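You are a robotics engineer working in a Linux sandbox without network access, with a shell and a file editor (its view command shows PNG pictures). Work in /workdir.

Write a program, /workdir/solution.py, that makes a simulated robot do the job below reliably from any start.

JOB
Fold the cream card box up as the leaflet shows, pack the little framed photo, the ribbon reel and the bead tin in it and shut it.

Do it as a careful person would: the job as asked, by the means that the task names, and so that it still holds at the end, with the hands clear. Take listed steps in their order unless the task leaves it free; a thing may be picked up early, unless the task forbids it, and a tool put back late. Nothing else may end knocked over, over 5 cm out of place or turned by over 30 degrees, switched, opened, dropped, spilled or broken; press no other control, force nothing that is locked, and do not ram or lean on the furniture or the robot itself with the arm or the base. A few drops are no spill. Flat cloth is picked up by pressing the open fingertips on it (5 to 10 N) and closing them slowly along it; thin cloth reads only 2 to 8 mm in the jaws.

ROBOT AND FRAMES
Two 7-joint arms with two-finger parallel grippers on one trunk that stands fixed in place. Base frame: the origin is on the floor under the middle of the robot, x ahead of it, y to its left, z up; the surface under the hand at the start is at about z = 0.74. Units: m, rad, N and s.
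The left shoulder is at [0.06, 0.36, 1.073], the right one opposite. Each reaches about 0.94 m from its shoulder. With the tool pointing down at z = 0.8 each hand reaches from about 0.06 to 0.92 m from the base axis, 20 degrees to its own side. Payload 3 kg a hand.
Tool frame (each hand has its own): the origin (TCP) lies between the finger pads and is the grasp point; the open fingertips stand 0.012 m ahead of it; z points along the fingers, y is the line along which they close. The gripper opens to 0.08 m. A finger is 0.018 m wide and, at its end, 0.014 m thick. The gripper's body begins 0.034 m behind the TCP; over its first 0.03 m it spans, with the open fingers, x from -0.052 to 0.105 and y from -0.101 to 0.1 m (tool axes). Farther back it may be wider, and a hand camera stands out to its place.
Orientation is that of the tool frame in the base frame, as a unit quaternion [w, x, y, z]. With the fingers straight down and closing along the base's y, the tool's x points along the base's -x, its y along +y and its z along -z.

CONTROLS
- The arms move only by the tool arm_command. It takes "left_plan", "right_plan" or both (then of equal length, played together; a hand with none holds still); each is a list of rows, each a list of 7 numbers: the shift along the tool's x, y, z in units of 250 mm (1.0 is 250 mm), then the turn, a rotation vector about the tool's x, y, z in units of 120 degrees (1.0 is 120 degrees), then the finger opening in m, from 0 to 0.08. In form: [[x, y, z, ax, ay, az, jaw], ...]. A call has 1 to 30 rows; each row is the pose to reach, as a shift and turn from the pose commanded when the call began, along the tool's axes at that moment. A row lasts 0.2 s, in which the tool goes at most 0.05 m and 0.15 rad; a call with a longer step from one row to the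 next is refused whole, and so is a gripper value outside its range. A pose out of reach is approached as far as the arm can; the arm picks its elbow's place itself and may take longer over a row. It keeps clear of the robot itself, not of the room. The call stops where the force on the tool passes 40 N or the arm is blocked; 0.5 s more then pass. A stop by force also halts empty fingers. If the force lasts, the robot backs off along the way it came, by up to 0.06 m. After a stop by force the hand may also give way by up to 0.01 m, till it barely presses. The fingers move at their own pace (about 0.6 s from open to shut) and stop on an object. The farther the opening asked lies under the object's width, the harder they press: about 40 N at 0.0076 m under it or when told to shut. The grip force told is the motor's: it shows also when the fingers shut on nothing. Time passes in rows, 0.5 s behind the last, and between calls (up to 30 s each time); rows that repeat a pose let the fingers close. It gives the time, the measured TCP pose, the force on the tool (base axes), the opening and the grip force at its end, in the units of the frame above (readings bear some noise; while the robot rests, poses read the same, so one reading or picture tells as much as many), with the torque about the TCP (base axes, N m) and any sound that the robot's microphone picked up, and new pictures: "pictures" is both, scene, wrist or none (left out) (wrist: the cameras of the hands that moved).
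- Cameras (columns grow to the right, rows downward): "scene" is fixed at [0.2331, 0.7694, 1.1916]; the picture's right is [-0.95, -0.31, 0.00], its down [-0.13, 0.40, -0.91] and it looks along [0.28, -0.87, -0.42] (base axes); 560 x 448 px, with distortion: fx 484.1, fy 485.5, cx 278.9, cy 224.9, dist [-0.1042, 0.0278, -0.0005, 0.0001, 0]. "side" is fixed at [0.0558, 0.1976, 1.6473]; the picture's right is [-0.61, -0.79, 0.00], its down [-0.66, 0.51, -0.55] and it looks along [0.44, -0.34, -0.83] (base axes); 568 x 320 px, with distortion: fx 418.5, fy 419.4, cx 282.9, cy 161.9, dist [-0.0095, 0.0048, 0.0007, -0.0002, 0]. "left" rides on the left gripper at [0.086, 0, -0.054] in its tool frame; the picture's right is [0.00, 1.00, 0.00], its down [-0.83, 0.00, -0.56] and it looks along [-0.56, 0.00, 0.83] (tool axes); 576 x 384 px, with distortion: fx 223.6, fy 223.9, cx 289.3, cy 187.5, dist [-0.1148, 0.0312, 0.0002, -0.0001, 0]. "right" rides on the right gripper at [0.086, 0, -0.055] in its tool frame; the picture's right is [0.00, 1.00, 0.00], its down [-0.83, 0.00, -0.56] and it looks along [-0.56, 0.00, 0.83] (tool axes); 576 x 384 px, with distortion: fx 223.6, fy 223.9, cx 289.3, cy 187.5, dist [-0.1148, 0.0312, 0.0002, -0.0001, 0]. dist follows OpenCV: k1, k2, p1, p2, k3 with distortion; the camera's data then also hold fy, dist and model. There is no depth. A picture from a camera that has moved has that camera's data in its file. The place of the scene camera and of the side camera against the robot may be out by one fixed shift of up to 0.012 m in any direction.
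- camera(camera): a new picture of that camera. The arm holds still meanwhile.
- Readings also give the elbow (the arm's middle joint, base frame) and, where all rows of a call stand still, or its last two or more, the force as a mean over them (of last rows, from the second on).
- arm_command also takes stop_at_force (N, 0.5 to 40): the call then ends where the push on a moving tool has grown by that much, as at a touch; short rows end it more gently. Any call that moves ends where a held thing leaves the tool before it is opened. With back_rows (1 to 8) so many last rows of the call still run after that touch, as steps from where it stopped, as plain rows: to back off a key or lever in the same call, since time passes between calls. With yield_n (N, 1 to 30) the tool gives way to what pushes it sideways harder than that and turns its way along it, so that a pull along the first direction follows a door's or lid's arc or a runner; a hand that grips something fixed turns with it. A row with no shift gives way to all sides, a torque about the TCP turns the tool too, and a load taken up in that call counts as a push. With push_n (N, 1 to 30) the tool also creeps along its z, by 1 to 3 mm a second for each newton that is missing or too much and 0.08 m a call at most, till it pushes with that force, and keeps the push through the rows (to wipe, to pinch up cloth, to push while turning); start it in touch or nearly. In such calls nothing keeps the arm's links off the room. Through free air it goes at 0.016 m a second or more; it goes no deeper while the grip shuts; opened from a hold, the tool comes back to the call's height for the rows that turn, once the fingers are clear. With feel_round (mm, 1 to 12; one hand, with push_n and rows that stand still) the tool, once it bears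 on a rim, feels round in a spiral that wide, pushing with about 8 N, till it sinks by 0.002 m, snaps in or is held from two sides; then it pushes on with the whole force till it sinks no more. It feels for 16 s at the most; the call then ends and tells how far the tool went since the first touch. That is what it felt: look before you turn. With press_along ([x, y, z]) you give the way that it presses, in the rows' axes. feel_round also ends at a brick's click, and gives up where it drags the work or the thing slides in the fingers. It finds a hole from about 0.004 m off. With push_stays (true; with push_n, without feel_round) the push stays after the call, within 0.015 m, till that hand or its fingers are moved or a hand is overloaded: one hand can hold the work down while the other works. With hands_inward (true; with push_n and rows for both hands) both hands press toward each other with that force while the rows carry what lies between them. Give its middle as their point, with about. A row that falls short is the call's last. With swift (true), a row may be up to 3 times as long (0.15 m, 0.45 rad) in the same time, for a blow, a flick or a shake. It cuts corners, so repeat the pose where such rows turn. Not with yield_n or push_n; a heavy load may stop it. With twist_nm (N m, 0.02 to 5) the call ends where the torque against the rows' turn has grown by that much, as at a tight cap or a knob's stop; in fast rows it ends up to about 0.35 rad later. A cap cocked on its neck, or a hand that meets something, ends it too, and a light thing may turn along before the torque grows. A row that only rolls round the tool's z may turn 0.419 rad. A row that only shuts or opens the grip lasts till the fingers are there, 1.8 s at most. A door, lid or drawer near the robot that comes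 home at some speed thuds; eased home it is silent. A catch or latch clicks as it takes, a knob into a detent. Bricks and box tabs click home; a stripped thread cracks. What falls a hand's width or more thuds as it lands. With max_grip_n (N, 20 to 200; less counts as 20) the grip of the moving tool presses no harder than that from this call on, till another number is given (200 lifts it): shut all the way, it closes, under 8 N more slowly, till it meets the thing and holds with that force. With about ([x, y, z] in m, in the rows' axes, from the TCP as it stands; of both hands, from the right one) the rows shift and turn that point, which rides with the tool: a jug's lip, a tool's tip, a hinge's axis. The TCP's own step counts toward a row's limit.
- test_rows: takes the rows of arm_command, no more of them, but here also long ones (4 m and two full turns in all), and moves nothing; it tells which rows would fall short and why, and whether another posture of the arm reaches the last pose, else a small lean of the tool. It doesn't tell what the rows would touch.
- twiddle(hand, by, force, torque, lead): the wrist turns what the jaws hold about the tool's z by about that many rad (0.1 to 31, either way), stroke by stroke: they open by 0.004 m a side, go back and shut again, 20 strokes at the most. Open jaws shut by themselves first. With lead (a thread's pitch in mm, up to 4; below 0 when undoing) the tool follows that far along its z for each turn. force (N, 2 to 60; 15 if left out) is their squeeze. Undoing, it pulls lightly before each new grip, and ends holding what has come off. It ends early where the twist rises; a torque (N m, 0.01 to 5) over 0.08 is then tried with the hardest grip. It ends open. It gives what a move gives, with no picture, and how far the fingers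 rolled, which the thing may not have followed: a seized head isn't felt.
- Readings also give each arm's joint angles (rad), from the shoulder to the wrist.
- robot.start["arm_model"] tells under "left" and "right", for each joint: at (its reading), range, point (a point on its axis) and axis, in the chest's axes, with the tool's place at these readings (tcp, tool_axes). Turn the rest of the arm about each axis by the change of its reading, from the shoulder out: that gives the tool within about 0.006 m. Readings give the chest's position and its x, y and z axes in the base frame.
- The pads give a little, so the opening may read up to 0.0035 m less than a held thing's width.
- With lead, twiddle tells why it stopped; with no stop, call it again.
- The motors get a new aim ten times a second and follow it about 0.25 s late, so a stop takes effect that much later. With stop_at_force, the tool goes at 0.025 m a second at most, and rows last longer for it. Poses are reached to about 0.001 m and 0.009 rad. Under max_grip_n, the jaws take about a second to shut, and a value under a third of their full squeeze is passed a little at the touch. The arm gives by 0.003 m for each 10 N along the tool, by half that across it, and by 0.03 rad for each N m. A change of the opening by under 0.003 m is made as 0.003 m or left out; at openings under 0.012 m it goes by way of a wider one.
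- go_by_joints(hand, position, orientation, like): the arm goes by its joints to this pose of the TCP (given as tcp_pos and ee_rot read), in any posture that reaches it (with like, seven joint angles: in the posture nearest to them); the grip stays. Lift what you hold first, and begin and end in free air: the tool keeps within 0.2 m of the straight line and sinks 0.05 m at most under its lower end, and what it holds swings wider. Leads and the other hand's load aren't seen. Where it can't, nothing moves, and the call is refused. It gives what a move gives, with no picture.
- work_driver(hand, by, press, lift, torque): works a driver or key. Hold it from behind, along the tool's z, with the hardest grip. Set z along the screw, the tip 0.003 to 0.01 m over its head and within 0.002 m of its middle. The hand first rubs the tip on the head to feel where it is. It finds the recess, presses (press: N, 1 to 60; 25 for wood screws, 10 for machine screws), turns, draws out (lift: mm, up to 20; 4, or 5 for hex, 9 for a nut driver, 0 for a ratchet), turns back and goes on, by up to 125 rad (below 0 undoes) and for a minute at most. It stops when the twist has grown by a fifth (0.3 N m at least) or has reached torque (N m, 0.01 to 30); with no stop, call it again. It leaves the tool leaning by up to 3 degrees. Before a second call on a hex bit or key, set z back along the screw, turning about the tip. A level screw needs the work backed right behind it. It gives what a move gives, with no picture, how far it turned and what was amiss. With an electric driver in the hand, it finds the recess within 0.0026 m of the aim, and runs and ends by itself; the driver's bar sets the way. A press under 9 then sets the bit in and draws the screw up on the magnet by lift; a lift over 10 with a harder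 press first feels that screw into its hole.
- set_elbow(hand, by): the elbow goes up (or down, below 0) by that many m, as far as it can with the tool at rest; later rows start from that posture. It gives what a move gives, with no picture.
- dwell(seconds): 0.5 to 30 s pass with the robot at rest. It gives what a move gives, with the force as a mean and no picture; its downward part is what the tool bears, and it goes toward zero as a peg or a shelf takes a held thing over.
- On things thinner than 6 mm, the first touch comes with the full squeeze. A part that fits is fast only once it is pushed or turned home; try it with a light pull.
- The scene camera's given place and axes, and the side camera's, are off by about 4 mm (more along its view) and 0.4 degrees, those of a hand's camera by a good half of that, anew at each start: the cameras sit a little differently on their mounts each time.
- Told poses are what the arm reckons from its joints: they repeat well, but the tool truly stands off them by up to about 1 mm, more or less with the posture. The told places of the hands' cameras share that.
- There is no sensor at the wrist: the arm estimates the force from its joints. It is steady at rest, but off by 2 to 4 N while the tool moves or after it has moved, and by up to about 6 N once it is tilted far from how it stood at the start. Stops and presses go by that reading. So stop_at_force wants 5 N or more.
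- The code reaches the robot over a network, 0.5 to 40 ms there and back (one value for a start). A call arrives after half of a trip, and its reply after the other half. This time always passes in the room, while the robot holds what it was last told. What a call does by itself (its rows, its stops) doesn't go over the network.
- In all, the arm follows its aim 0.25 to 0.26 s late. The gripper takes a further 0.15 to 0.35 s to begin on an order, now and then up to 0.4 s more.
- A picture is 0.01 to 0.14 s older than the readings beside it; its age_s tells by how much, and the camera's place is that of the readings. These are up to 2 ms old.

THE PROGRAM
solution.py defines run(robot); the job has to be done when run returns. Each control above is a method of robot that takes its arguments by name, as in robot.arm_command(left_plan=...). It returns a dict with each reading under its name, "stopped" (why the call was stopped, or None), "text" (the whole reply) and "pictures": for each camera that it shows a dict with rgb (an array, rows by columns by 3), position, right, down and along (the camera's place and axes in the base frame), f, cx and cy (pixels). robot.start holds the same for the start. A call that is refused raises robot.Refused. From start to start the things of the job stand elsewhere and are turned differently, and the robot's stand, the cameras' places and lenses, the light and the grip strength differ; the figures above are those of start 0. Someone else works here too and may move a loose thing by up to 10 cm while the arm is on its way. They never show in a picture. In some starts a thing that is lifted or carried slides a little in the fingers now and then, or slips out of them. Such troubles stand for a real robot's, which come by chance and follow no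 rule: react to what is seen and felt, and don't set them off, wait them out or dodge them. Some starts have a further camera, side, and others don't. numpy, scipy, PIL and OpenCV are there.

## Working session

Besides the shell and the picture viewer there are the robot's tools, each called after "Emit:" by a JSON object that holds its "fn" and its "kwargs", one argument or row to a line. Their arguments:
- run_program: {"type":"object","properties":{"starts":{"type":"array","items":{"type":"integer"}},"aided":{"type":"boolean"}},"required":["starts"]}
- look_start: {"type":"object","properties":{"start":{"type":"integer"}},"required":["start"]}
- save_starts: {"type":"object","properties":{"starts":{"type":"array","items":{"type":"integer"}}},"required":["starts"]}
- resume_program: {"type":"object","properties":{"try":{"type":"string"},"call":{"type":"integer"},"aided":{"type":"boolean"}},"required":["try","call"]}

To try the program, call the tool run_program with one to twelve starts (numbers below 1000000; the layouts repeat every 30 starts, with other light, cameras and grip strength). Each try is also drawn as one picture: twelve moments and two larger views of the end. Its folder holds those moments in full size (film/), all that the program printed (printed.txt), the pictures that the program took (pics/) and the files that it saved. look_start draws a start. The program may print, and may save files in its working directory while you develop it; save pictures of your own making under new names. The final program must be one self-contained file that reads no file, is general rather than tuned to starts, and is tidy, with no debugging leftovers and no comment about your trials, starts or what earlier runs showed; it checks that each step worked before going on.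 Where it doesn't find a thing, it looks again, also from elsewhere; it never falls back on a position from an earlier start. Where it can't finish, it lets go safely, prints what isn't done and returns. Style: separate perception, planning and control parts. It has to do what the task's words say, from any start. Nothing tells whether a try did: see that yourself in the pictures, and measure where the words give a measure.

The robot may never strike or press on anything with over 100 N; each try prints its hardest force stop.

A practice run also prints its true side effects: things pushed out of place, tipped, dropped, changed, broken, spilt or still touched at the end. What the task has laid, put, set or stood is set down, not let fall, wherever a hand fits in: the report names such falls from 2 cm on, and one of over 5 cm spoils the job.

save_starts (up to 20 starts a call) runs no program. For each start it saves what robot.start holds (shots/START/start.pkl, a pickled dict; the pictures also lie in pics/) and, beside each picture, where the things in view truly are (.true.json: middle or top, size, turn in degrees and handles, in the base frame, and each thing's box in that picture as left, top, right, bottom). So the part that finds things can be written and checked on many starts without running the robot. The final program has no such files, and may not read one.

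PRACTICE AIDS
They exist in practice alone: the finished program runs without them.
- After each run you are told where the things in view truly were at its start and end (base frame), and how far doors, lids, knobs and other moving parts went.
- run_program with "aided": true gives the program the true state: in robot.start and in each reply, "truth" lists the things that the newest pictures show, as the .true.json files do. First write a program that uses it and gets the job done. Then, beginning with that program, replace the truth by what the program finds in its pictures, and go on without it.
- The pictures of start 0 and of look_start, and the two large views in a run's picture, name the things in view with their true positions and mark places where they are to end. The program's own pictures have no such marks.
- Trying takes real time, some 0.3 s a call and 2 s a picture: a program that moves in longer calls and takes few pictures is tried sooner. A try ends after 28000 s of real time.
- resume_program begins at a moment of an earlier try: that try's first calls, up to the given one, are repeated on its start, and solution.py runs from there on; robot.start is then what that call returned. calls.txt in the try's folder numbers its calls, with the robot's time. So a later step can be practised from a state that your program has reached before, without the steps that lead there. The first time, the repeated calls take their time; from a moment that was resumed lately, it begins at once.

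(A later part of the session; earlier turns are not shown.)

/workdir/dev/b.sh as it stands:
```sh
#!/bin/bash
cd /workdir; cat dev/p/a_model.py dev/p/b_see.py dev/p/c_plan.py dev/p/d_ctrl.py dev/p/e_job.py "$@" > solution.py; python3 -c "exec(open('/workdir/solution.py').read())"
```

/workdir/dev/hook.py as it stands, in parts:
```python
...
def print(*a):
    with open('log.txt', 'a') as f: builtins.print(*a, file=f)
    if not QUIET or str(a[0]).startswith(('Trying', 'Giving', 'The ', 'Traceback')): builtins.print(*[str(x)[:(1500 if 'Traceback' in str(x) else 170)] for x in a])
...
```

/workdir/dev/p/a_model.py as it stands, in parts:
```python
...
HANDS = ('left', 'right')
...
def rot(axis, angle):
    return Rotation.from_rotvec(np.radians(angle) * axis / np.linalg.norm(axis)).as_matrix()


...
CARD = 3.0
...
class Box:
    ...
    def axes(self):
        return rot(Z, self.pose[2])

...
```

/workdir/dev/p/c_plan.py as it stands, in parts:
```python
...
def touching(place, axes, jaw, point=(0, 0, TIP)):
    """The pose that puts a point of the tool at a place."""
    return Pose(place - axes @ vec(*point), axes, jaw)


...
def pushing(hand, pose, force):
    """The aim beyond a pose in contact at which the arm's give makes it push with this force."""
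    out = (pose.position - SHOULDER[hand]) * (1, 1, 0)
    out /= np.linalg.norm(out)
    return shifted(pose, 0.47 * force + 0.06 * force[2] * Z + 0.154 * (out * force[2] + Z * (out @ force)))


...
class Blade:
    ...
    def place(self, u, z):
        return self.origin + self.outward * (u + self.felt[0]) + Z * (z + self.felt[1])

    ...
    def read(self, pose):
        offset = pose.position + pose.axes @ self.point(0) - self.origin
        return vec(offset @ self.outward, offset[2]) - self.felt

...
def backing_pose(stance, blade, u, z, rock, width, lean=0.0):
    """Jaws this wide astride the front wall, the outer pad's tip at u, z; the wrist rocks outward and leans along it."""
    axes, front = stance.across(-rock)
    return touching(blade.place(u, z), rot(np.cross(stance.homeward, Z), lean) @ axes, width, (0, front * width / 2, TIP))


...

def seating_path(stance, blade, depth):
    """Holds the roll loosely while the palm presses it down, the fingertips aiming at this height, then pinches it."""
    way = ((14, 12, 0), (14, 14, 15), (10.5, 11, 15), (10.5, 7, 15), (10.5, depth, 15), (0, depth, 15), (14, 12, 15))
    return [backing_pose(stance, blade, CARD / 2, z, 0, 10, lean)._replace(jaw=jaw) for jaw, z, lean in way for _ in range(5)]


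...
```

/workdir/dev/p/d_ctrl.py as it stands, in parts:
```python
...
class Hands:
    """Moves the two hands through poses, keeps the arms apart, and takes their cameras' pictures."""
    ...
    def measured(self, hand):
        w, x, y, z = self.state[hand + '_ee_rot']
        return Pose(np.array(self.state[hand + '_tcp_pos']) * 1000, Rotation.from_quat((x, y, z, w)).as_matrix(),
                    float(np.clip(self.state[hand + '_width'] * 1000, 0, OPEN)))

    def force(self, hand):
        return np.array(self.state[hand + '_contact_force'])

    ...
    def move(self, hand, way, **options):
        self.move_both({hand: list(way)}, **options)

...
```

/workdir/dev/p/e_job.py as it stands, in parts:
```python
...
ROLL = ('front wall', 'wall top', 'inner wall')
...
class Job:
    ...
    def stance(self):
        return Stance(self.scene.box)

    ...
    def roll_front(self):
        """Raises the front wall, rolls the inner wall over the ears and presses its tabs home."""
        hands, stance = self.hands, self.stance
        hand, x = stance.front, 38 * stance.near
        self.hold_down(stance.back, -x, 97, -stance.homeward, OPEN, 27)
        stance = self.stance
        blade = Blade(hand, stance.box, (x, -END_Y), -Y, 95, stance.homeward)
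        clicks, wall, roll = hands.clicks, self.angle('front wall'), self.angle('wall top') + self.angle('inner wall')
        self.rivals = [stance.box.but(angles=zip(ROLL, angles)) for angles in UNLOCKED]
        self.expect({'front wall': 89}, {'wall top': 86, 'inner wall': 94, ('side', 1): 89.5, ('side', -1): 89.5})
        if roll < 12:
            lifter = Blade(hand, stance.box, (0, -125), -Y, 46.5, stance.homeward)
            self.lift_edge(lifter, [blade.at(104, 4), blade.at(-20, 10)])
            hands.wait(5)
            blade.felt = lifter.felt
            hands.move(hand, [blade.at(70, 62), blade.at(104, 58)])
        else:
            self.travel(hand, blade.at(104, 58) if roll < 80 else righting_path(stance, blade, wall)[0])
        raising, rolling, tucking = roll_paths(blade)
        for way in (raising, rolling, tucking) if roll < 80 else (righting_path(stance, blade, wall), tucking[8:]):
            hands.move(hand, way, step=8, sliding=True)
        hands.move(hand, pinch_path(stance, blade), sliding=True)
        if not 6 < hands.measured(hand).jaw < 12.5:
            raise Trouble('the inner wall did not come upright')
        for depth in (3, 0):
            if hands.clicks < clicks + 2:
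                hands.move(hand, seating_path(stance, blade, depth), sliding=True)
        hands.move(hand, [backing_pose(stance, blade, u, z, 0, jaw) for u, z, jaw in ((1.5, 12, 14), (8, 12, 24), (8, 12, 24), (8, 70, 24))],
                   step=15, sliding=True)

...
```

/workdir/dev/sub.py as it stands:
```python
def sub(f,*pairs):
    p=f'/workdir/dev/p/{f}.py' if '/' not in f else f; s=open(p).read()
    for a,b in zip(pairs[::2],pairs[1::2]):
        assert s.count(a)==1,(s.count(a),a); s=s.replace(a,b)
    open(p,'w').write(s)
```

```bash
cd /workdir; cat dev/hook.py; cat dev/res.sh; cat /tmp/trace.py; cat dev/off.py; cat dev/dig.py; cat dev/sub.py; ls runs | tail -30
```

```text
# ---- DEV HOOK ----
import traceback, pickle, base64, zlib, time as _time
np.set_printoptions(precision=1, suppress=True, linewidth=200)
_SHORT = {'right side': ('side', 1), 'left side': ('side', -1), 'right front ear': ('front ear', 1), 'left front ear': ('front ear', -1),
          'right back ear': ('back ear', 1), 'left back ear': ('back ear', -1), 'front wall': 'front wall', 'wall top': 'wall top',
          'inner wall': 'inner wall', 'back wall': 'back wall', 'lid': 'lid', 'lid flap': 'flap', 'right lid wing': ('wing', 1), 'left lid wing': ('wing', -1)}
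_AB = dict(zip(_SHORT.values(), 'Rs Ls RFe LFe RBe LBe F T I B L Fl Rw Lw'.split()))
_D = dict(n=0, T={}, gap=999, last=0, k=0, cpu=_time.process_time())
import builtins
QUIET = 1
def print(*a):
    with open('log.txt', 'a') as f: builtins.print(*a, file=f)
    if not QUIET or str(a[0]).startswith(('Trying', 'Giving', 'The ', 'Traceback')): builtins.print(*[str(x)[:(1500 if 'Traceback' in str(x) else 170)] for x in a])
_call = Hands.call
def _hcall(self, control, **a):
    r = _call(self, control, **a)
    _D['n'] += 1; _D['hand'] = a.get('camera')
    if control != 'camera': _D['last'] = _D['n']; _D['T'] = {}
    tr = r.get('truth')
    if isinstance(tr, dict): tr = tr.get('things')
    if control == 'camera':
        for t in tr or []: _D['T'][t['name']] = t
    _D['gap'] = min(_D['gap'], self.gap(self.joints()))
    ex = [l for l in r['text'].split('\n') if not l.startswith(('left_', 'right_', 'chest', 'clock', 'left joints allow', 'right joints allow', 'stops so far', 'truth'))]
    if ex and control in ('arm_command', 'dwell'): print('   !', _D['n'], ' | '.join(ex)[:200])
    return r
Hands.call = _hcall
def _report(job, tag):
    T, sc = _D['T'], job.scene
    s = f"[{_D['n']} t={job.hands.state['clock']:.0f} cpu={_time.process_time()-_D['cpu']:.0f}] {tag} box={sc.box.pose}"
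    b = T.get('cream card box')
    if b and not sc.box.tipped:
        s += f" err={vec(sc.box.pose[0]-b['centre'][0]*1000, sc.box.pose[1]-b['centre'][1]*1000, wrap(sc.box.pose[2]-b['yaw']))}"
    for k, h in _SHORT.items():
        t = T.get('cream card box ' + k)
        now = (round(sc.box.angles[h]), t and round(t['now'])); was = _D.setdefault('was', {}).get(h, (0, 0))
        if abs(now[0] - was[0]) > 2.5 or (t and abs(now[1] - (was[1] or 0)) > 2.5 and now[1] > -5): _D['was'][h] = (now[0], now[1] if t else was[1]); s += f" {_AB[h]}={sc.box.angles[h]:.0f}" + (f"/{t['now']:.0f}" if t else '')
    if _D['gap'] < 15: s += f" GAP {_D['gap']:.0f}"
    for th in THINGS:
        t = T.get(th.name)
        if t:
            c = np.array(t['centre']) * 1000; was = _D.setdefault('things', {}).get(th.name)
            if was is not None and np.linalg.norm(c - was) > 3: s += f" {th.name.split()[-1]}->{c.round().astype(int)}" + (f"tilt{t['tilt']}" if t.get('tilt') else '') + (f"e{np.linalg.norm(sc.places[th][:2] - c[:2]):.0f}" if th in sc.places else '?')
            _D['things'][th.name] = c
    _D['gap'] = 999
    print(s)
def _state(job):
    sc = job.scene
    return dict(box=(sc.box.pose, sc.box.angles, sc.box.tipped), places={t.name: p for t, p in sc.places.items()}, packed=[t.name for t in sc.packed],
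                table=dict(sc.table.__dict__), cams={h: c.__dict__ for h, c in job.hands.cameras.items()}, aim={h: tuple(p) for h, p in job.hands.aim.items()},
                start={k: job.hands.state[k] for k in ('arm_model', 'chest position', 'chest axes')}, call=_D['last'], k=_D['k'],
                job={k: v for k, v in job.__dict__.items() if k not in ('hands', 'scene', 'rivals')})
_vinit = View.__init__
def _hvinit(self, picture, camera, solids=(), balls=()):
    balls = list(balls); pickle.dump((_D['n'], _D['hand'], solids, balls), open('masks.pkl', 'ab')); _vinit(self, picture, camera, solids, balls)
View.__init__ = _hvinit
_fit = fit_box
def fit_box(*a, **k):
    f = _fit(*a, **k); _D['fit'] = (f.support, round(f.share, 2)); return f
_follow = Scene.follow_box
def _hfollow(self, views, doubtful=(), rivals=()):
    b = self.box; r = _follow(self, views, doubtful, rivals)
    pickle.dump(dict(n=_D['n'], k=_D['k'], count=len(views), box=(b.pose, b.angles, b.tipped), doubtful=list(doubtful), rivals=[(x.pose, x.angles, x.tipped) for x in rivals],
                     ok=r, truth=dict(_D['T']), after=(self.box.pose, self.box.angles, self.box.tipped)), open('follows.pkl', 'ab'))
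    if not r: print('   follow failed', _D['n'], _D['fit'])
    return r
Scene.follow_box = _hfollow
_insp = Job.inspect
def _hinsp(self, *a, **k):
    r = _insp(self, *a, **k); _report(self, f"inspect {_D['fit']}"); return r
Job.inspect = _hinsp
_conf = Job.confirm
def _hconf(self, *a, **k):
    try: return _conf(self, *a, **k)
    finally: _report(self, f"  confirm {_D['fit']}") if VERBOSE else 0
Job.confirm = _hconf
_surv = Job.survey
def _hsurv(self):
    if RESUME:
        st = RESUME; sc = self.scene
        sc.box = Box(*st['box']); by = {t.name: t for t in THINGS}
        sc.places = {by[n]: p for n, p in st['places'].items()}; sc.packed = {by[n] for n in st['packed']}
        sc.table = Table.__new__(Table); sc.table.__dict__.update(st['table'])
        for h in HANDS: self.hands.cameras[h].__dict__.update(st['cams'][h]); self.hands.aim[h] = Pose(*st['aim'][h])
        self.__dict__.update(st['job']); _D['n'] = _D['last'] = st['call']
        return
    _surv(self); _report(self, f"survey {_D['fit']}")
    print('   edge', self.scene.table.edge, 'things', {t.name[-5:]: p for t, p in self.scene.places.items()}, 'cam', [c.error for c in self.hands.cameras.values()])
Job.survey = _hsurv
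_carry = Job.carry_out
def _hcarry(self, what, *a):
    _D['k'] += 1
    if RESUME and _D['k'] < RESUME['k']: return
    pickle.dump(_state(self), open(f"state{_D['k']}.pkl", 'wb'))
    if STOP and _D['k'] >= STOP: raise SystemExit
    print(f"== {_D['k']} {what.what} (call {_D['last']})")
    return _carry(self, what, *a)
Job.carry_out = _hcarry
_tinit = Trouble.__init__
def _htinit(self, *a):
    _tinit(self, *a); print('   TROUBLE at', _D['n'], [f'{f.name}:{f.lineno}' for f in traceback.extract_stack()[:-1] if not f.name.startswith('_')][-5:])
Trouble.__init__ = _htinit
RESUME = None; STOP = 0; VERBOSE = 0
def run(robot):
    if RESUME: robot.start.update({k: v for k, v in RESUME['start'].items()})
    try: Job(robot).run()
    except SystemExit: pass
    except Exception: print(traceback.format_exc())
#!/bin/bash
# res.sh RUN K [STOP] [extra files]
cd /workdir; f=runs/$1/state$2.pkl
python3 - "$f" "${3:-0}" <<'PY' > /tmp/res.py
import sys,pickle,base64,zlib
b=open(sys.argv[1],'rb').read(); print(f"RESUME = pickle.loads(zlib.decompress(base64.b64decode({base64.b64encode(zlib.compress(b))!r}))); STOP = {sys.argv[2]}")
print(sys.argv[1],'call',pickle.loads(b)['call'],file=sys.stderr)
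PY
set -- "${@:4}"
bash dev/b.sh dev/hook.py /tmp/res.py "$@"
QUIET = 0
def _peek(hands, hand, tag):
    r = hands.robot.camera(camera='scene'); T = r.get('truth'); T = T.get('things') if isinstance(T, dict) else T
    T = {t['name']: t for t in T}
    if 'cream card box wall top' not in T:
        r = hands.robot.camera(camera=hand); U = r.get('truth'); U = U.get('things') if isinstance(U, dict) else U; T.update({t['name']: t for t in U})
    g = lambda n: round(T['cream card box ' + n]['now']) if 'cream card box ' + n in T else None
    p = hands.measured(hand)
    print(tag, 'F,T,I', [g(n) for n in ROLL], 'ears', g('right front ear'), g('left front ear'), 'jaw %.1f' % p.jaw, 'tip z %.1f' % ((p.position + p.axes[:, 2] * 12)[2] - 740), 'f', hands.force(hand).round())
_move = Hands.move
def _tmove(self, hand, way, **o):
    way = list(way)
    if not o.get('sliding') or len(way) < 20: return _move(self, hand, way, **o)
    if len(way) != 35: _move(self, hand, way, **o); return _peek(self, hand, len(way))
    n = 5
    for i in range(0, len(way), n):
        if n == 4 and i < 16: 
            if i == 0: _move(self, hand, way[:16], **o); _peek(self, hand, 'tuck135')
            continue
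        _move(self, hand, way[i:i + n], **o); _peek(self, hand, f'{len(way)}/{i // n}')
Hands.move = _tmove
ATTEMPTS = 1
import sys,pickle,glob,json; sys.path.insert(0,'/workdir/dev')
from common import loadpic
exec(''.join(open(f'/workdir/dev/p/{n}.py').read() for n in 'a_model b_see c_plan d_ctrl e_job'.split()))
np.set_printoptions(precision=1,suppress=True,linewidth=200)
def rundir(r): return f'/workdir/runs/{r}'
def load(r,k):
    st=pickle.load(open(f'{rundir(r)}/state{k}.pkl','rb')); sc=Scene(); by={t.name:t for t in THINGS}
    sc.box=Box(*st['box']); sc.places={by[n]:p for n,p in st['places'].items()}; sc.packed={by[n] for n in st['packed']}
    sc.table=Table.__new__(Table); sc.table.__dict__.update(st['table']); cams={h:Camera() for h in HANDS}
    for h in HANDS: cams[h].__dict__.update(st['cams'][h])
    return sc,cams,st
def view(r,n,cams):
    """n: call number; needs the hook's masks.pkl"""
    M=[]
    with open(f'{rundir(r)}/masks.pkl','rb') as f:
        try:
            while 1: M.append(pickle.load(f))
        except EOFError: pass
    i=[m[0] for m in M].index(n); _,h,solids,balls=M[i]
    files=[f for f in sorted(glob.glob(f'{rundir(r)}/pics/*.png'),key=lambda f:int(f.split('/')[-1].split('_')[0]))]
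    return View(loadpic(files[len(files)-len(M)+i]),cams[h],solids,balls)
def draw(v,box=None,card=False):
    im=(np.dstack([v.card*200]*3)*np.where(v.clear[...,None],1,(1,.5,.5)) if card else v.rgb*np.where(v.seen[...,None],1,.5)).clip(0,255).astype(np.uint8).copy()
    if box is not None:
        for slab in box.placed(SLABS): cv2.polylines(im,[np.round(v.project(slab[1::2])*16).astype(np.int32)],True,(0,255,255),1,cv2.LINE_AA,4)
    return im[20:-20,20:-20,::-1]
def marked(v,box):
    im=draw(v,box,True).copy(); m=match_outline(v,box,3); e=outline_errors(v,box,m)
    for t,x in zip(m.target,e): cv2.circle(im,(int(t[0]-20),int(t[1]-20)),2,(0,255,0) if abs(x)<1.3 else (0,0,255),-1)
    return np.hstack([draw(v),im])
def show(r,k,ns,ang={},pose=None,hinges=()):
    sc,cams,st=load(r,k); vs=[view(r,n,cams) for n in ns]
    for v in vs: v.keep_to(sc.table)
    box=sc.box.but(pose,ang); f=fit_box(vs,box,hinges); print(r,ns,f.box.pose,f.support,round(f.share,2),{h:round(f.box.angles[h]) for h in hinges},[(lambda g:(g.support,round(g.share,2),g.box.pose))(fit_box([v],box)) for v in vs])
    return np.vstack([marked(v,f.box) for v in vs])
def save(*ims): cv2.imwrite('/workdir/out/a.png',np.vstack(ims))
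def follows(r):
    F=[]
    with open(f'{rundir(r)}/follows.pkl','rb') as f:
        try:
            while 1: F.append(pickle.load(f))
        except EOFError: pass
    return F
def replay(r,n,pic=True):
    f=[f for f in follows(r) if f['n']==n][-1]; sc,cams,st=load(r,max(f['k'],1)); vs=[view(r,m,cams) for m in range(n-f['count']+1,n+1)]
    sc.box=Box(*f['box']); ok=sc.follow_box(vs,f['doubtful'],[Box(*x) for x in f['rivals']])
    print(r,n,ok,sc.box.pose,{h:round(sc.box.angles[h]) for h in f['doubtful']},[(lambda g:(g.support,round(g.share,2)))(fit_box([v],sc.box,reaches=())) for v in vs])
    return np.vstack([marked(v,sc.box) for v in vs])
def shots(r):
    M=[]
    with open(f'{rundir(r)}/masks.pkl','rb') as f:
        try:
            while 1: M.append(pickle.load(f)[0])
        except EOFError: pass
    return M
def resurvey(r):
    sc,cams,st=load(r,1); ns=[n for n in shots(r) if n<=st['call']+2][-6:]
    for c in cams.values(): c.error[:]=0
    vs=[view(r,n,cams) for n in ns]; f=fit_box(vs,sc.box,cameras=list(cams.values()),reaches=(10,6,4,3))
    return f,cams,[round(fit_box([v],f.box,reaches=()).share,2) for v in vs]
import sys,glob,re
for d in sorted(sum([glob.glob(f'/workdir/runs/{a}*') for a in sys.argv[1:]],[]),key=lambda d:(d.split('/')[-1][:3],int(d.split('start')[-1]))):
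    L=open(d+'/log.txt').read().splitlines(); step=''; out=[]; sh=[]; last=''
    for l in L:
        if l.startswith('=='): step=l.split()[1]; continue
        bad=False; m=re.search(r'(inspect|survey) \((\d+), ([\d.]+)\)',l)
        if m:
            last=l; sh.append(float(m[3])); e=re.search(r'err=\[(.*?)\]',l); why=[]
            if sh[-1]<0.6: why.append(f'share {sh[-1]}')
            if e and max(abs(float(x))*k for x,k in zip(e[1].split(),(1,1,2)))>2.6: why.append(e[0])
            why+=[f'{n}={a}/{b}' for n,a,b in re.findall(r'(\w+)=(-?\d+)/(-?\d+)',l) if abs(int(a)-int(b))>6]
            why+=[f'GAP {g}' for g in re.findall(r'GAP (-?\d+)',l) if int(g)<3]
            why+=re.findall(r'\w+->\[[^\]]*\](?:tilt\S+|\?|e\d\d+|e[6-9])',l)
            if why: out.append(f"  s{step} {l.split()[0][1:]}: "+' '.join(why))
        elif l.startswith('   edge') or 'heard: click, click' in l or l.startswith(('Trying','The box is')): pass
        else: out.append(f'  s{step} '+l.strip()[:150])
    print(d.split('/')[-1],'DONE' if L[-1].startswith('The box is') else 'FAIL',re.search(r't=\d+',last)[0] if last else '',f'n={len(sh)} share {min(sh or [0])}/{sum(sh)/max(1,len(sh)):.2f}'); print('\n'.join(out)) if out else 0
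def sub(f,*pairs):
    p=f'/workdir/dev/p/{f}.py' if '/' not in f else f; s=open(p).read()
    for a,b in zip(pairs[::2],pairs[1::2]):
        assert s.count(a)==1,(s.count(a),a); s=s.replace(a,b)
    open(p,'w').write(s)
064_start5
065_start10
065_start11
065_start16
065_start17
065_start23
065_start28
065_start7
065_start9
066_start5
067_start5
068_start0
068_start14
068_start22
068_start7
069_start7
070_start7
071_start14
071_start25
071_start38
071_start39
071_start41
071_start43
071_start49
071_start53
071_start56
071_start57
072_start39
073_start39
074_start39
```

```bash
cd /workdir; for r in 072 073 074; do echo == $r; cat runs/${r}_start39/log.txt | cut -c1-220 | head -40; done; python3 dev/dig.py 071 | cut -c1-170 | head -150
```

```text
== 072
== 8 roll and lock the front wall (call 209)
tuck135 F,T,I [87, 24, 111] ears 90 89 jaw 37.6 tip z 26.1 f [ 0. -0.  3.]
28/4 F,T,I [88, 23, 120] ears 90 89 jaw 35.0 tip z 19.6 f [-1. -2.  2.]
28/5 F,T,I [90, 22, 128] ears 90 90 jaw 29.3 tip z 15.7 f [-1. -3.  2.]
28/6 F,T,I [90, 26, 130] ears 90 90 jaw 25.8 tip z 13.9 f [ 0. -5.  2.]
45/0 F,T,I [90, 25, 129] ears 90 90 jaw 25.8 tip z 9.2 f [ 2. -1.  1.]
45/1 F,T,I [90, 25, 129] ears 90 90 jaw 25.8 tip z 7.8 f [ 1. -0.  3.]
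   ! 231 stopped in row 5 (left hand): the held thing left the tool; the commanded pose is now the measured one
45/2 F,T,I [90, 32, 126] ears 90 90 jaw 23.6 tip z 7.4 f [1. 0. 3.]
   ! 232 stopped in row 4 (left hand): the held thing left the tool; the commanded pose is now the measured one
45/3 F,T,I [90, 38, 127] ears 90 90 jaw 18.6 tip z 7.2 f [1. 1. 0.]
   ! 234 stopped in row 5 (left hand): the held thing left the tool; the commanded pose is now the measured one
45/4 F,T,I [90, 47, 123] ears 90 90 jaw 15.6 tip z 8.4 f [1. 0. 0.]
45/5 F,T,I [91, 57, 122] ears 90 90 jaw 10.3 tip z 7.6 f [-0.  3.  0.]
45/6 F,T,I [91, 58, 122] ears 90 90 jaw 11.0 tip z 7.8 f [1. 0. 0.]
45/7 F,T,I [90, 60, 120] ears 90 90 jaw 9.9 tip z 7.8 f [-0.  0.  0.]
45/8 F,T,I [90, 60, 119] ears 90 90 jaw 8.7 tip z 7.5 f [0. 1. 0.]
end F,T,I [50, 32, 76] ears 95 90 jaw 0.0 tip z 69.7 f [ 1. -0. -0.]
== 073
== 8 roll and lock the front wall (call 209)
28 F,T,I [90, 24, 129] ears 90 90 jaw 25.8 tip z 15.1 f [-1. -2.  3.]
   ! 226 stopped in row 15 (left hand): the held thing left the tool; the commanded pose is now the measured one
   ! 227 stopped in row 3 (left hand): the held thing left the tool; the commanded pose is now the measured one
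45 F,T,I [91, 60, 120] ears 90 90 jaw 8.7 tip z 8.0 f [-0.  1.  0.]
35/0 F,T,I [90, 54, 119] ears 90 90 jaw 14.1 tip z 8.0 f [-0.  0.  2.]
35/1 F,T,I [91, 54, 122] ears 90 90 jaw 14.1 tip z 7.9 f [-0.  1.  2.]
35/2 F,T,I [91, 58, 121] ears 90 90 jaw 9.9 tip z 5.3 f [1. 3. 4.]
35/3 F,T,I [91, 60, 120] ears 90 90 jaw 9.5 tip z 5.1 f [-0.  3. 13.]
35/4 F,T,I [90, 60, 120] ears 90 90 jaw 8.7 tip z 5.0 f [-1.  3. 14.]
35/5 F,T,I [90, 63, 116] ears 90 90 jaw 9.5 tip z 5.0 f [-1.  4. 13.]
35/6 F,T,I [90, 60, 120] ears 90 90 jaw 8.7 tip z 5.0 f [2. 0. 1.]
35/0 F,T,I [90, 55, 117] ears 90 90 jaw 14.1 tip z 7.3 f [1. 1. 0.]
35/1 F,T,I [91, 58, 120] ears 90 90 jaw 9.5 tip z 6.9 f [1. 2. 1.]
35/2 F,T,I [90, 57, 118] ears 90 90 jaw 13.7 tip z 5.3 f [0. 0. 2.]
35/3 F,T,I [90, 69, 111] ears 90 90 jaw 9.1 tip z 4.1 f [-4.  6. 20.]
35/4 F,T,I [90, 69, 111] ears 90 90 jaw 8.7 tip z 4.1 f [-2.  6. 20.]
35/5 F,T,I [91, 72, 108] ears 90 90 jaw 9.1 tip z 4.0 f [-2.  6. 18.]
35/6 F,T,I [90, 70, 110] ears 90 90 jaw 8.7 tip z 4.9 f [-0.  0. -0.]
35/0 F,T,I [90, 59, 113] ears 90 90 jaw 14.4 tip z 7.1 f [0. 0. 0.]
35/1 F,T,I [90, 60, 119] ears 90 90 jaw 9.1 tip z 6.9 f [ 1.  1. -0.]
35/2 F,T,I [90, 61, 119] ears 90 90 jaw 9.1 tip z 6.8 f [-0.  2.  6.]
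35/3 F,T,I [90, 70, 110] ears 90 90 jaw 9.1 tip z 3.8 f [-4.  4. 23.]
35/4 F,T,I [90, 71, 109] ears 90 90 jaw 8.7 tip z 3.7 f [-2.  4. 23.]
35/5 F,T,I [91, 74, 106] ears 90 90 jaw 9.1 tip z 3.7 f [-4. 10. 23.]
35/6 F,T,I [90, 71, 109] ears 90 90 jaw 8.7 tip z 4.6 f [ 0.  1. -1.]
[258 t=525 cpu=8] inspect (236, 0.91) box=[476.   66.9 181.8] err=[-1.  -0.1 -0.2] Rs=82 Ls=86 RFe=91/89 LFe=91/87 RBe=92 LBe=92/90 F=52/52 T=56/41 I=49/75
20 F,T,I [89, 53, 106] ears 90 90 jaw 25.5 tip z 12.4 f [ 0. -1.  1.]
   ! 268 stopped in row 17 (left hand): the held thing left the tool; the commanded pose is now the measured one
45 F,T,I [90, 62, 117] ears 90 90 jaw 8.7 tip z 7.5 f [ 0.  1. -1.]
35/0 F,T,I [90, 60, 113] ears 90 90 jaw 14.1 tip z 6.2 f [ 1. -1.  1.]
35/1 F,T,I [90, 62, 118] ears 90 90 jaw 9.1 tip z 6.7 f [ 1. -0. -0.]
35/2 F,T,I [90, 62, 118] ears 90 90 jaw 9.1 tip z 6.0 f [0. 1. 6.]
35/3 F,T,I [90, 64, 116] ears 90 90 jaw 9.1 tip z 4.8 f [-1.  2. 12.]
35/4 F,T,I [90, 64, 116] ears 90 90 jaw 8.7 tip z 4.7 f [-2.  3. 13.]
35/5 F,T,I [90, 67, 112] ears 90 90 jaw 9.1 tip z 4.5 f [ 2.  4. 11.]
35/6 F,T,I [90, 64, 116] ears 90 90 jaw 8.7 tip z 4.8 f [ 1. -2.  4.]
35/0 F,T,I [90, 60, 113] ears 90 90 jaw 14.4 tip z 6.7 f [0. 1. 1.]
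35/1 F,T,I [90, 60, 114] ears 90 90 jaw 11.4 tip z 6.7 f [ 1. -1. -0.]
35/2 F,T,I [90, 62, 115] ears 90 90 jaw 11.0 tip z 5.0 f [0. 0. 3.]
== 074
== 8 roll and lock the front wall (call 209)
28 F,T,I [90, 36, 123] ears 90 90 jaw 24.7 tip z 13.6 f [-0. -2.  3.]
   ! 226 stopped in row 18 (left hand): the held thing left the tool; the commanded pose is now the measured one
   ! 227 stopped in row 5 (left hand): the held thing left the tool; the commanded pose is now the measured one
45 F,T,I [90, 60, 119] ears 90 90 jaw 8.7 tip z 7.6 f [-0.  1.  0.]
35/0 F,T,I [90, 51, 120] ears 90 90 jaw 14.4 tip z 12.1 f [-0. -0.  1.]
   TROUBLE at 229 ['carry_out:1544', 'roll_front:1417', 'move:1047', 'move_both:1025', 'check_apart:1002']
Trying to roll and lock the front wall: the arms would touch each other.
   ! 230 stopped in row 10 (right hand): the force on the tool passed its limit at 48 N (the readings are from after the stop); the commanded pose is now the measured one
   TROUBLE at 230 ['run:1560', 'carry_out:1547', 'let_go:1174', 'move:1047', 'move_both:1043']
Giving up: stopped in row 10 (right hand): the force on the tool passed its limit at 48 N (the readings are from after the stop); the commanded pose is now the measured one. Not done: roll and lock the front wall, fold t
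071_start14 DONE t=918 n=21 share 0.72/0.84
071_start25 FAIL t=259 n=5 share 0.68/0.77
  s1 92: RFe=-12/0 RBe=-12/0
  s1 TROUBLE at 128 ['<module>:74', 'run:1681', 'run:1562', 'carry_out:1553']
  s1 Giving up: could not fold the near side. Not done: fold the near side, fold the far side, fold the near back ear, fold the far back ear, fold the near
071_start38 FAIL t=1526 n=49 share 0.82/0.92
  s2 140: tin->[ 580 -295  749]e25
  s3 ! 241 stopped in row 4 (right hand): the held thing left the tool; the commanded pose is now the measured one
  s3 TROUBLE at 241 ['set_aside:1264', 'put:1254', 'travel:1144', 'move:1041', 'move_both:1037']
  s3 248: tin->[ 584 -294  749]e22
  s3 270: tin->[ 588 -295  749]e24
  s5 682: tin->[ 588 -304  749]e27
  s9 ! 914 stopped in row 4 (right hand): the held thing left the tool; the commanded pose is now the measured one
  s9 TROUBLE at 914 ['set_aside:1264', 'put:1254', 'travel:1144', 'move:1041', 'move_both:1037']
  s9 921: tin->[ 584 -301  749]?
  s10 TROUBLE at 988 ['fold_wing:1447', 'fold_over:1339', 'lift_edge:1326', 'travel:1141', 'fly:1077']
  s10 ! 989 the right forearm leant on something, up to 5 N
  s10 996: Rw=44/0
  s10 TROUBLE at 1007 ['carry_out:1546', 'fold_wing:1447', 'fold_over:1342', 'travel:1141', 'fly:1077']
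  s10 1015: Rw=30/0
  s10 TROUBLE at 1026 ['carry_out:1546', 'fold_wing:1447', 'fold_over:1342', 'travel:1141', 'fly:1077']
  s10 1034: Rw=18/0
  s10 TROUBLE at 1034 ['<module>:74', 'run:1681', 'run:1562', 'carry_out:1553']
  s10 Giving up: could not fold the near wing. Not done: fold the near wing, fold the far wing, fold the flap, set the tray down, pack the little framed pho
071_start39 FAIL t=658 n=15 share 0.74/0.91
  s8 ! 228 stopped in row 20 (left hand): the held thing left the tool; the commanded pose is now the measured one
  s8 ! 229 stopped in row 4 (left hand): the held thing left the tool; the commanded pose is now the measured one
  s8 ! 235 stopped in row 9 (left hand): the force on the tool passed its limit at 52 N (the readings are from after the stop); the commanded pose is now t
  s8 TROUBLE at 235 ['run:1562', 'carry_out:1546', 'roll_front:1408', 'move:1041', 'move_both:1037']
  s8 244: T=56/31 I=49/74
  s8 ! 272 stopped in row 18 (left hand): the held thing left the tool; the commanded pose is now the measured one
  s8 ! 273 stopped in row 6 (left hand): the held thing left the tool; the commanded pose is now the measured one
  s8 ! 279 stopped in row 9 (left hand): the force on the tool passed its limit at 57 N (the readings are from after the stop); the commanded pose is now t
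  s8 TROUBLE at 279 ['run:1562', 'carry_out:1546', 'roll_front:1408', 'move:1041', 'move_both:1037']
  s8 ! 298 stopped in row 18 (left hand): the held thing left the tool; the commanded pose is now the measured one
  s8 ! 304 stopped in row 9 (left hand): the force on the tool passed its limit at 59 N (the readings are from after the stop); the commanded pose is now t
  s8 TROUBLE at 304 ['run:1562', 'carry_out:1546', 'roll_front:1408', 'move:1041', 'move_both:1037']
  s8 313: T=56/34
  s8 TROUBLE at 313 ['<module>:74', 'run:1681', 'run:1562', 'carry_out:1553']
  s8 Giving up: could not roll and lock the front wall. Not done: roll and lock the front wall, fold the back wall, fold the near wing, fold the far wing, 
071_start41 FAIL t=647 n=15 share 0.77/0.90
  s8 ! 245 stopped in row 22 (left hand): the held thing left the tool; the commanded pose is now the measured one
  s8 ! 251 stopped in row 9 (left hand): the force on the tool passed its limit at 46 N (the readings are from after the stop); the commanded pose is now t
  s8 TROUBLE at 251 ['run:1562', 'carry_out:1546', 'roll_front:1408', 'move:1041', 'move_both:1037']
  s8 260: T=56/31 I=49/75
  s8 ! 276 stopped in row 10 (left hand): the force on the tool passed its limit at 52 N (the readings are from after the stop); the commanded pose is now 
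  s8 TROUBLE at 276 ['run:1562', 'carry_out:1546', 'roll_front:1408', 'move:1041', 'move_both:1037']
  s8 ! 301 stopped in row 9 (left hand): the force on the tool passed its limit at 57 N (the readings are from after the stop); the commanded pose is now t
  s8 TROUBLE at 301 ['run:1562', 'carry_out:1546', 'roll_front:1408', 'move:1041', 'move_both:1037']
  s8 310: T=56/34
  s8 TROUBLE at 310 ['<module>:74', 'run:1681', 'run:1562', 'carry_out:1553']
  s8 Giving up: could not roll and lock the front wall. Not done: roll and lock the front wall, fold the back wall, fold the near wing, fold the far wing, 
071_start43 FAIL  n=0 share 0/0.00
  s TROUBLE at 1 ['run:1681', 'run:1558', 'survey:1177', 'overlook:1155', 'fly:1077']
  s Giving up: stopped (right hand): the arm was blocked (forearm on something outside); the commanded pose is now the measured one. Not done: fold the bo
071_start49 DONE t=844 n=20 share 0.62/0.87
  s12 325: Fl=67/59
  s17 435: photo->[527 -66 751]? tin->[593 -79 752]?
071_start53 FAIL t=660 n=16 share 0.85/0.90
  s5 154: RFe=47/94
  s5 192: RFe=82/94
  s8 ! 274 stopped in row 9 (left hand): the force on the tool passed its limit at 48 N (the readings are from after the stop); the commanded pose is now t
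  s8 TROUBLE at 274 ['run:1562', 'carry_out:1546', 'roll_front:1408', 'move:1041', 'move_both:1037']
  s8 283: I=24/75
  s8 ! 293 stopped in row 11 (left hand): the force on the tool passed its limit at 40 N (the readings are from after the stop); the commanded pose is now 
  s8 TROUBLE at 293 ['run:1562', 'carry_out:1546', 'roll_front:1405', 'move:1041', 'move_both:1037']
  s8 ! 313 stopped in row 11 (left hand): the force on the tool passed its limit at 40 N (the readings are from after the stop); the commanded pose is now 
  s8 TROUBLE at 313 ['run:1562', 'carry_out:1546', 'roll_front:1405', 'move:1041', 'move_both:1037']
  s8 TROUBLE at 323 ['<module>:74', 'run:1681', 'run:1562', 'carry_out:1553']
  s8 Giving up: could not roll and lock the front wall. Not done: roll and lock the front wall, fold the back wall, fold the near wing, fold the far wing, 
071_start56 DONE t=985 n=22 share 0.54/0.79
  s5 172: RFe=10/92
  s5 190: RFe=76/93
  s8 ! 263 stopped in row 18 (left hand): the held thing left the tool; the commanded pose is now the measured one
  s8 276: RFe=76/90
  s10 321: share 0.57
  s11 341: share 0.54
  s11 369: share 0.54
  s12 397: share 0.55 Fl=69/59
  s17 499: photo->[600  79 751]? tin->[533  87 752]?
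071_start57 DONE t=922 n=23 share 0.6/0.87
  s12 379: Fl=67/59
  s16 454: tin->[ 542 -113  761]tilt17e6
  s17 481: photo->[ 478 -111  751]? tin->[ 544 -116  752]?
```

View /workdir/start0/pics/000_scene.png

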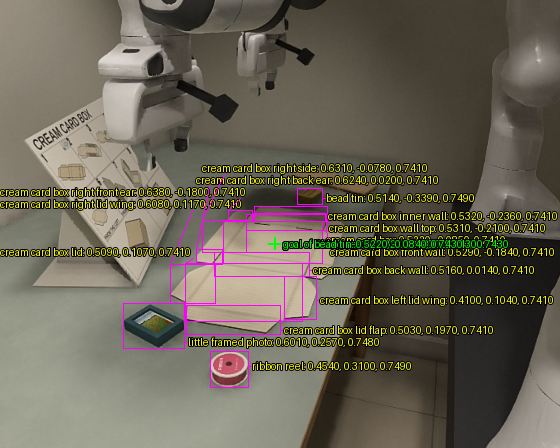

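```bash
cd /workdir; ls runs | tr '\n' ' '; echo; for d in runs/06[4-9]* runs/07[01]*; do echo "$d: $(grep -A8 '^== 8' $d/log.txt 2>/dev/null | grep -v '^==' | head -4 | cut -c1-170 | sed 's/the commanded pose.*//' | tr '\n' '~')"; done | cut -c1-420
```

```text
003_start23 004_start9 005_start9 006_start9 007_start9 008_start9 009_start9 010_start9 011_start9 012_start5 013_start5 014_start5 015_start5 016_start5 017_start5 018_start5 019_start5 020_start29 021_start5 022_start29 023_start29 024_start5 025_start5 026_start5 027_start5 028_start5 029_start5 030_start5 031_start5 032_start5 033_start5 034_start5 035_start5 036_start5 037_start5 038_start5 039_start5 040_start5 041_start5 042_start5 043_start5 044_start5 045_start5 046_start5 047_start5 048_start5 049_start5 050_start5 051_start5 052_start5 053_start5 054_start5 055_start5 056_start5 057_start5 058_start5 059_start5 060_start5 061_start5 062_start10 063_start5 064_start5 065_start10 065_start11 065_start16 065_start17 065_start23 065_start28 065_start7 065_start9 066_start5 067_start5 068_start0 068_start14 068_start22 068_start7 069_start7 070_start7 071_start14 071_start25 071_start38 071_start39 071_start41 071_start43 071_start49 071_start53 071_start56 071_start57 072_start39 073_start39 074_start39 
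runs/064_start5: 
runs/065_start10: 
runs/065_start11: 
runs/065_start16: 
runs/065_start17: 
runs/065_start23: 
runs/065_start28: 
runs/065_start7: 
runs/065_start9: 
runs/066_start5: 
runs/067_start5: 
runs/068_start0: 
runs/068_start14: 
runs/068_start22: 
runs/068_start7: 
runs/069_start7: 
runs/070_start7: 
runs/071_start14:    ! 246 heard: click, click~[258 t=524 cpu=63] inspect (232, 0.89) box=[583.9  21.1 182.3] err=[ 0.9 -0.9  0.3] Ls=90 RFe=91/90 LFe=88/90 F=86/89 T=86/91 I=94/88~[275 t=564 cpu=68] inspect (145, 0.75) box=[584.4  20.5 182.1] B=43~[303 t=624 cpu=72] inspect (166, 0.8) box=[583.9  21.7 182.5] Rw=93/94~
runs/071_start25: 
runs/071_start38: [828 t=1175 cpu=94] inspect (275, 0.97) box=[442.9  19.7 182.3] err=[-0.1  0.7  0.3]~[850 t=1205 cpu=97] inspect (266, 0.94) box=[442.8  19.9 182.3] err=[-0.2  0.9  0.3]~[872 t=1233 cpu=100] inspect (264, 0.93) box=[442.8  19.5 182.3] err=[-0.2  0.5  0.3]~   ! 890 heard: click, click~
runs/071_start39:    ! 228 stopped in row 20 (left hand): the held thing left the tool; ~   ! 229 stopped in row 4 (left hand): the held thing left the tool; ~   ! 235 stopped in row 9 (left hand): the force on the tool passed its limit at 52 N (the readings are from after the stop); ~   TROUBLE at 235 ['run:1562', 'carry_out:1546', 'roll_front:1408', 'move:1041', 'move_both:1037']~
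runs/071_start41:    ! 245 stopped in row 22 (left hand): the held thing left the tool; ~   ! 251 stopped in row 9 (left hand): the force on the tool passed its limit at 46 N (the readings are from after the stop); ~   TROUBLE at 251 ['run:1562', 'carry_out:1546', 'roll_front:1408', 'move:1041', 'move_both:1037']~Trying to roll and lock the front wall: stopped in row 9 (left hand): the force on the tool passed its li
runs/071_start43: 
runs/071_start49:    ! 214 heard: click, click~[223 t=450 cpu=44] inspect (284, 0.83) box=[556.3 -57.5 359.6] err=[-0.7 -0.5 -0.4] Rs=90 Ls=90 LFe=93/90 RBe=92/94 F=87/89 T=86/85 I=94/94 GAP 13~[241 t=496 cpu=48] inspect (154, 0.63) box=[557.  -56.4 359.8] B=45~[269 t=550 cpu=52] inspect (163, 0.64) box=[554.9 -58.5 359.3] Lw=93/95~
runs/071_start53:    ! 274 stopped in row 9 (left hand): the force on the tool passed its limit at 48 N (the readings are from after the stop); ~   TROUBLE at 274 ['run:1562', 'carry_out:1546', 'roll_front:1408', 'move:1041', 'move_both:1037']~Trying to roll and lock the front wall: stopped in row 9 (left hand): the force on the tool passed its limit at 48 N (the readings are from after the stop); the commanded~[283 
runs/071_start56:    ! 263 stopped in row 18 (left hand): the held thing left the tool; ~   ! 267 heard: click, click~[276 t=572 cpu=81] inspect (184, 0.84) box=[568.3  60.8 182.2] err=[ 1.3 -0.2 -0.8] Ls=90 RFe=76/90 LFe=89/90 F=86/89 T=86/85 I=94/94 GAP 14~[293 t=613 cpu=85] inspect (136, 0.69) box=[567.5  60.3 182.3] B=42~
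runs/071_start57:    ! 246 heard: click, click~[258 t=499 cpu=46] inspect (331, 0.93) box=[506.8 -98.  361.1] err=[-1.2  1.   0.1] Rs=90 Ls=90 F=88/89 T=86/87 I=94/92 GAP 12~[277 t=540 cpu=50] inspect (178, 0.69) box=[506.9 -97.5 361.2] B=42~[303 t=594 cpu=54] inspect (152, 0.6) box=[506.2 -97.6 360.9] Lw=93/94~
```

```bash
cd /workdir; ls runs/065_start9 runs/068_start0; for d in runs/06[4-9]* runs/070*; do echo "$d: $(grep -i -E 'click|T=' $d/printed.txt 2>/dev/null | head -3 | cut -c1-200 | tr '\n' '~')"; done | cut -c1-420; for s in 14 38 39 41 49 53 56 57; do grep -n -E "roll|^==" runs/071_start$s/log.txt | head -0; done; cat runs/071_start39/calls.txt | sed -n 205,240p | cut -c1-150
```

```text
runs/065_start9:
calls.txt
film
film.png
pics
printed.txt
solution.py
state1.pkl

runs/068_start0:
calls.txt
film
film.png
masks.pkl
pics
printed.txt
solution.py
state1.pkl
state10.pkl
state11.pkl
state12.pkl
state13.pkl
state14.pkl
state15.pkl
state16.pkl
state17.pkl
state2.pkl
state3.pkl
state4.pkl
state5.pkl
state6.pkl
state7.pkl
state8.pkl
state9.pkl
runs/064_start5: [12 t=25 cpu=15] survey (102, 0.94) box=[511.5 -12.7 182.8] err=[-0.5  0.3 -0.2]~[25 t=52 cpu=16] inspect (199, 0.97) box=[511.8 -12.7 182.8] err=[-0.2  0.3 -0.2]~[29 t=61 cpu=17]   confirm (68, 1.0) box=[511.8 -13.3 182.9] err=[-0.2 -0.3 -0.1]~
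runs/065_start10: [16 t=29 cpu=11] survey (85, 0.77) box=[601.   45.7 193.2] err=[ 1.  -1.3 -0.8]~
runs/065_start11: [16 t=28 cpu=13] survey (100, 0.92) box=[473.8  35.4 189.8] err=[-0.2  0.4 -0.2]~
runs/065_start16: [16 t=28 cpu=11] survey (93, 0.82) box=[615.7  26.7 199.7] err=[-0.3 -1.3 -0.3]~
runs/065_start17: [16 t=28 cpu=13] survey (102, 0.93) box=[509.6  37.4 189.9] err=[ 0.6 -0.6 -0.1]~
runs/065_start23: [16 t=29 cpu=13] survey (94, 0.85) box=[580.7  71.1 181.3] err=[-0.3  0.1  0.3]~
runs/065_start28: [16 t=30 cpu=13] survey (100, 0.93) box=[567.4  -0.2 187. ] err=[ 0.4 -0.2  0. ]~
runs/065_start7: [32 t=53 cpu=23] survey (74, 0.67) box=[495.8  51.6 190.5] err=[-0.2  0.6 -0.5]~
runs/065_start9: [16 t=29 cpu=12] survey (83, 0.75) box=[620.   24.8 178.8] err=[-0.  -0.2 -0.2]~
runs/066_start5: [16 t=28 cpu=14] survey (102, 0.95) box=[511.  -12.8 182.9] err=[-1.   0.2 -0.1]~[34 t=60 cpu=16] inspect (195, 0.98) box=[511.2 -12.7 182.9] err=[-0.8  0.3 -0.1]~[39 t=69 cpu=17]   confirm (65, 1.0) box=[511.3 -13.5 182.9] err=[-0.7 -0.5 -0.1]~
runs/067_start5: [348 t=701 cpu=3] inspect (282, 0.93) box=[501.7 -12.1 183.3] err=[-0.3 -1.1  0.3] Rs=90 Ls=90 RFe=96/90 LFe=96/90 RBe=94 LBe=94/91 F=92/89 T=85/84 I=96/95 B=40/40 Fl=59/58 Rw=95/94 Lw=95/94~[369 t=732 cpu=6] inspect (279, 0.91) box=[501.6 -12.1 183.3] err=[-0.4 -1.1  0.3] F=95/89~[390 t=764 cpu=9] inspect (288, 0.94) box=[498.5 -11.6 183.7] err=[-0.5 -1.6 -0.3]~
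runs/068_start0: [16 t=30 cpu=17] survey (70, 0.99) box=[522.7 -86.    3.9] err=[ 0.7 -1.  -0.1]~[34 t=61 cpu=20] inspect (187, 0.96) box=[523.1 -85.4   3.9] err=[ 1.1 -0.4 -0.1]~[52 t=87 cpu=23] inspect (188, 0.94) box=[522.7 -85.5   3.8] err=[ 0.7 -0.5 -0.2]~
runs/068_start14: [41 t=80 cpu=37] survey (75, 0.69) box=[723.1  91.7 143.3] err=[ 1.1 -1.3  0.3]~[59 t=112 cpu=41] inspect (123, 0.69) box=[723.6  91.9 143.1] err=[ 1.6 -1.1  0.1]~[89 t=156 cpu=46] inspect (100, 0.56) box=[723.3  92.1 143.2] err=[ 1.3 -0.9  0.2]~
runs/068_start22: [16 t=30 cpu=16] survey (100, 0.93) box=[618.3 -19.1 218.4] err=[ 0.3  0.9 -0.6]~[46 t=78 cpu=19] inspect (186, 0.93) box=[618.5 -19.1 218.4] err=[ 0.5  0.9 -0.6]~[69 t=127 cpu=24] inspect (182, 0.85) box=[620.1 -17.2 219.2] err=[0.1 0.8 0.2] Rs=87 GAP 10~
runs/068_start7: [32 t=59 cpu=33] survey (78, 0.71) box=[495.7  51.6 190.5] err=[-0.3  0.6 -0.5]~[50 t=92 cpu=38] inspect (151, 0.76) box=[495.5  51.6 190.6] err=[-0.5  0.6 -0.4]~[73 t=142 cpu=42] inspect (158, 0.77) box=[495.6  50.7 190.1] err=[-1.4  0.7  0.1] Rs=87 GAP 11~
runs/069_start7:    ! 287 heard: click, click~[299 t=600 cpu=8] inspect (235, 0.71) box=[504.9  98.7 180.7] err=[-1.1  0.7 -0.3] Rs=88 Ls=88 RFe=93/90 LFe=92/90 RBe=92 LBe=92/91 F=92/89 T=85/87 I=95/92 GAP 15~[318 t=645 cpu=17] inspect (155, 0.64) box=[505.8  99.3 180.3] RBe=92/91 B=43~
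runs/070_start7: [302 t=597 cpu=9] inspect (264, 0.8) box=[506.6 104.8 179.8] err=[-0.4  0.8 -0.2] Rs=88 Ls=88 RFe=93/89 LFe=92/89 RBe=92 LBe=92/91 F=53/52 T=56/56 I=49/49~   ! 313 heard: click, click~[325 t=659 cpu=21] inspect (242, 0.75) box=[506.6 105.7 179.9] err=[-0.4  0.7 -0.1] RBe=92/91 F=88/89 T=86/86 I=94/93 GAP 14~
205 409.1 s go_by_joints
206 410.2 s arm_command
207 411.4 s arm_command
208 412.6 s go_by_joints
209 413.7 s arm_command
210 413.8 s camera
211 413.9 s camera
212 418.7 s go_by_joints
213 421.1 s arm_command
214 422.8 s arm_command
215 424.0 s arm_command
216 424.0 s camera
217 427.8 s go_by_joints
218 430.1 s arm_command
219 431.5 s arm_command
220 433.3 s arm_command
221 435.2 s arm_command
222 438.0 s arm_command
223 443.5 s dwell
224 444.6 s arm_command
225 449.4 s arm_command
226 453.4 s arm_command
227 460.3 s arm_command
228 465.1 s arm_command
229 466.2 s arm_command
230 471.4 s arm_command
231 474.1 s arm_command
232 476.9 s arm_command
233 479.0 s arm_command
234 480.9 s arm_command
235 483.3 s arm_command
236 485.2 s arm_command
237 487.8 s arm_command
238 488.8 s arm_command
239 491.8 s go_by_joints
240 493.0 s arm_command
```

```bash
cd /workdir; cat > /tmp/e.py <<'EOF'
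exec(open('/workdir/dev/sub.py').read())
sub('c_plan','''    return touching(blade.place(u, z), rot(np.cross(stance.homeward, Z), lean) @ axes,''','''    return touching(blade.place(u, z), rot(np.cross(Z, stance.homeward), lean) @ axes,''',
'''def seating_path(stance, blade, depth):
    """Holds the roll loosely while the palm presses it down, the fingertips aiming at this height, then pinches it."""
    way = ((14, 12, 0), (14, 14, 15), (10.5, 11, 15), (10.5, 7, 15), (10.5, depth, 15), (0, depth, 15), (14, 12, 15))
    return [backing_pose(stance, blade, CARD / 2, z, 0, 10, lean)._replace(jaw=jaw) for jaw, z, lean in way for _ in range(5)]
''','''def seating_path(stance, blade, force):
    """Holds the roll loosely while the edge of the palm presses it down with this force, then pinches it."""
    way = ((14, 12, 0), (14, 12, 0), (10.5, 9, 0), (10.5, 7, 0.5), (10.5, 6, 1), (0, 6, 1), (14, 12, 0))
    return [pushing(blade.hand, backing_pose(stance, blade, CARD / 2, z, 0, 10, 10), -share * force * Z)._replace(jaw=jaw)
            for jaw, z, share in way for _ in range(5)]
''')
sub('e_job','''        for depth in (3, 0):
            if hands.clicks < clicks + 2:
                hands.move(hand, seating_path(stance, blade, depth), sliding=True)''','''        for force in (22, 30):
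            if hands.clicks < clicks + 2:
                hands.move(hand, seating_path(stance, blade, force), sliding=True)''')
EOF
python3 /tmp/e.py
cat > /tmp/trace.py <<'EOF'
QUIET = 0
def _peek(hands, hand, tag):
    r = hands.robot.camera(camera=HANDS[hand == 'left']); T = r.get('truth'); T = T.get('things') if isinstance(T, dict) else T
    T = {t['name']: t for t in T}
    for c in ('scene', hand):
      if any('cream card box ' + n not in T for n in ROLL):
        r = hands.robot.camera(camera=c); U = r.get('truth'); U = U.get('things') if isinstance(U, dict) else U; T.update({t['name']: t for t in U})
    g = lambda n: round(T['cream card box ' + n]['now']) if 'cream card box ' + n in T else None
    p = hands.measured(hand)
    print(tag, [g(n) for n in ROLL], 'jaw %.1f' % p.jaw, 'z %.1f' % ((p.position + p.axes[:, 2] * 12)[2] - 740), 'f', hands.force(hand).round())
_move = Hands.move
def _tmove(self, hand, way, **o):
    way = list(way)
    if not o.get('sliding') or len(way) < 8: return _move(self, hand, way, **o)
    cuts = {9: [2, 9], 12: [8, 12], 28: [4, 12, 20, 28], 35: [15, 20, 25, 30, 35]}.get(len(way), [len(way)]); i = 0
    for j in cuts:
        _move(self, hand, way[i:j], **o); _peek(self, hand, f'{len(way)}/{j}'); i = j
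Hands.move = _tmove
ATTEMPTS = 1
EOF
bash dev/res.sh 071_start39 8 9 /tmp/trace.py
```

```text
runs/071_start39/state8.pkl call 209
```

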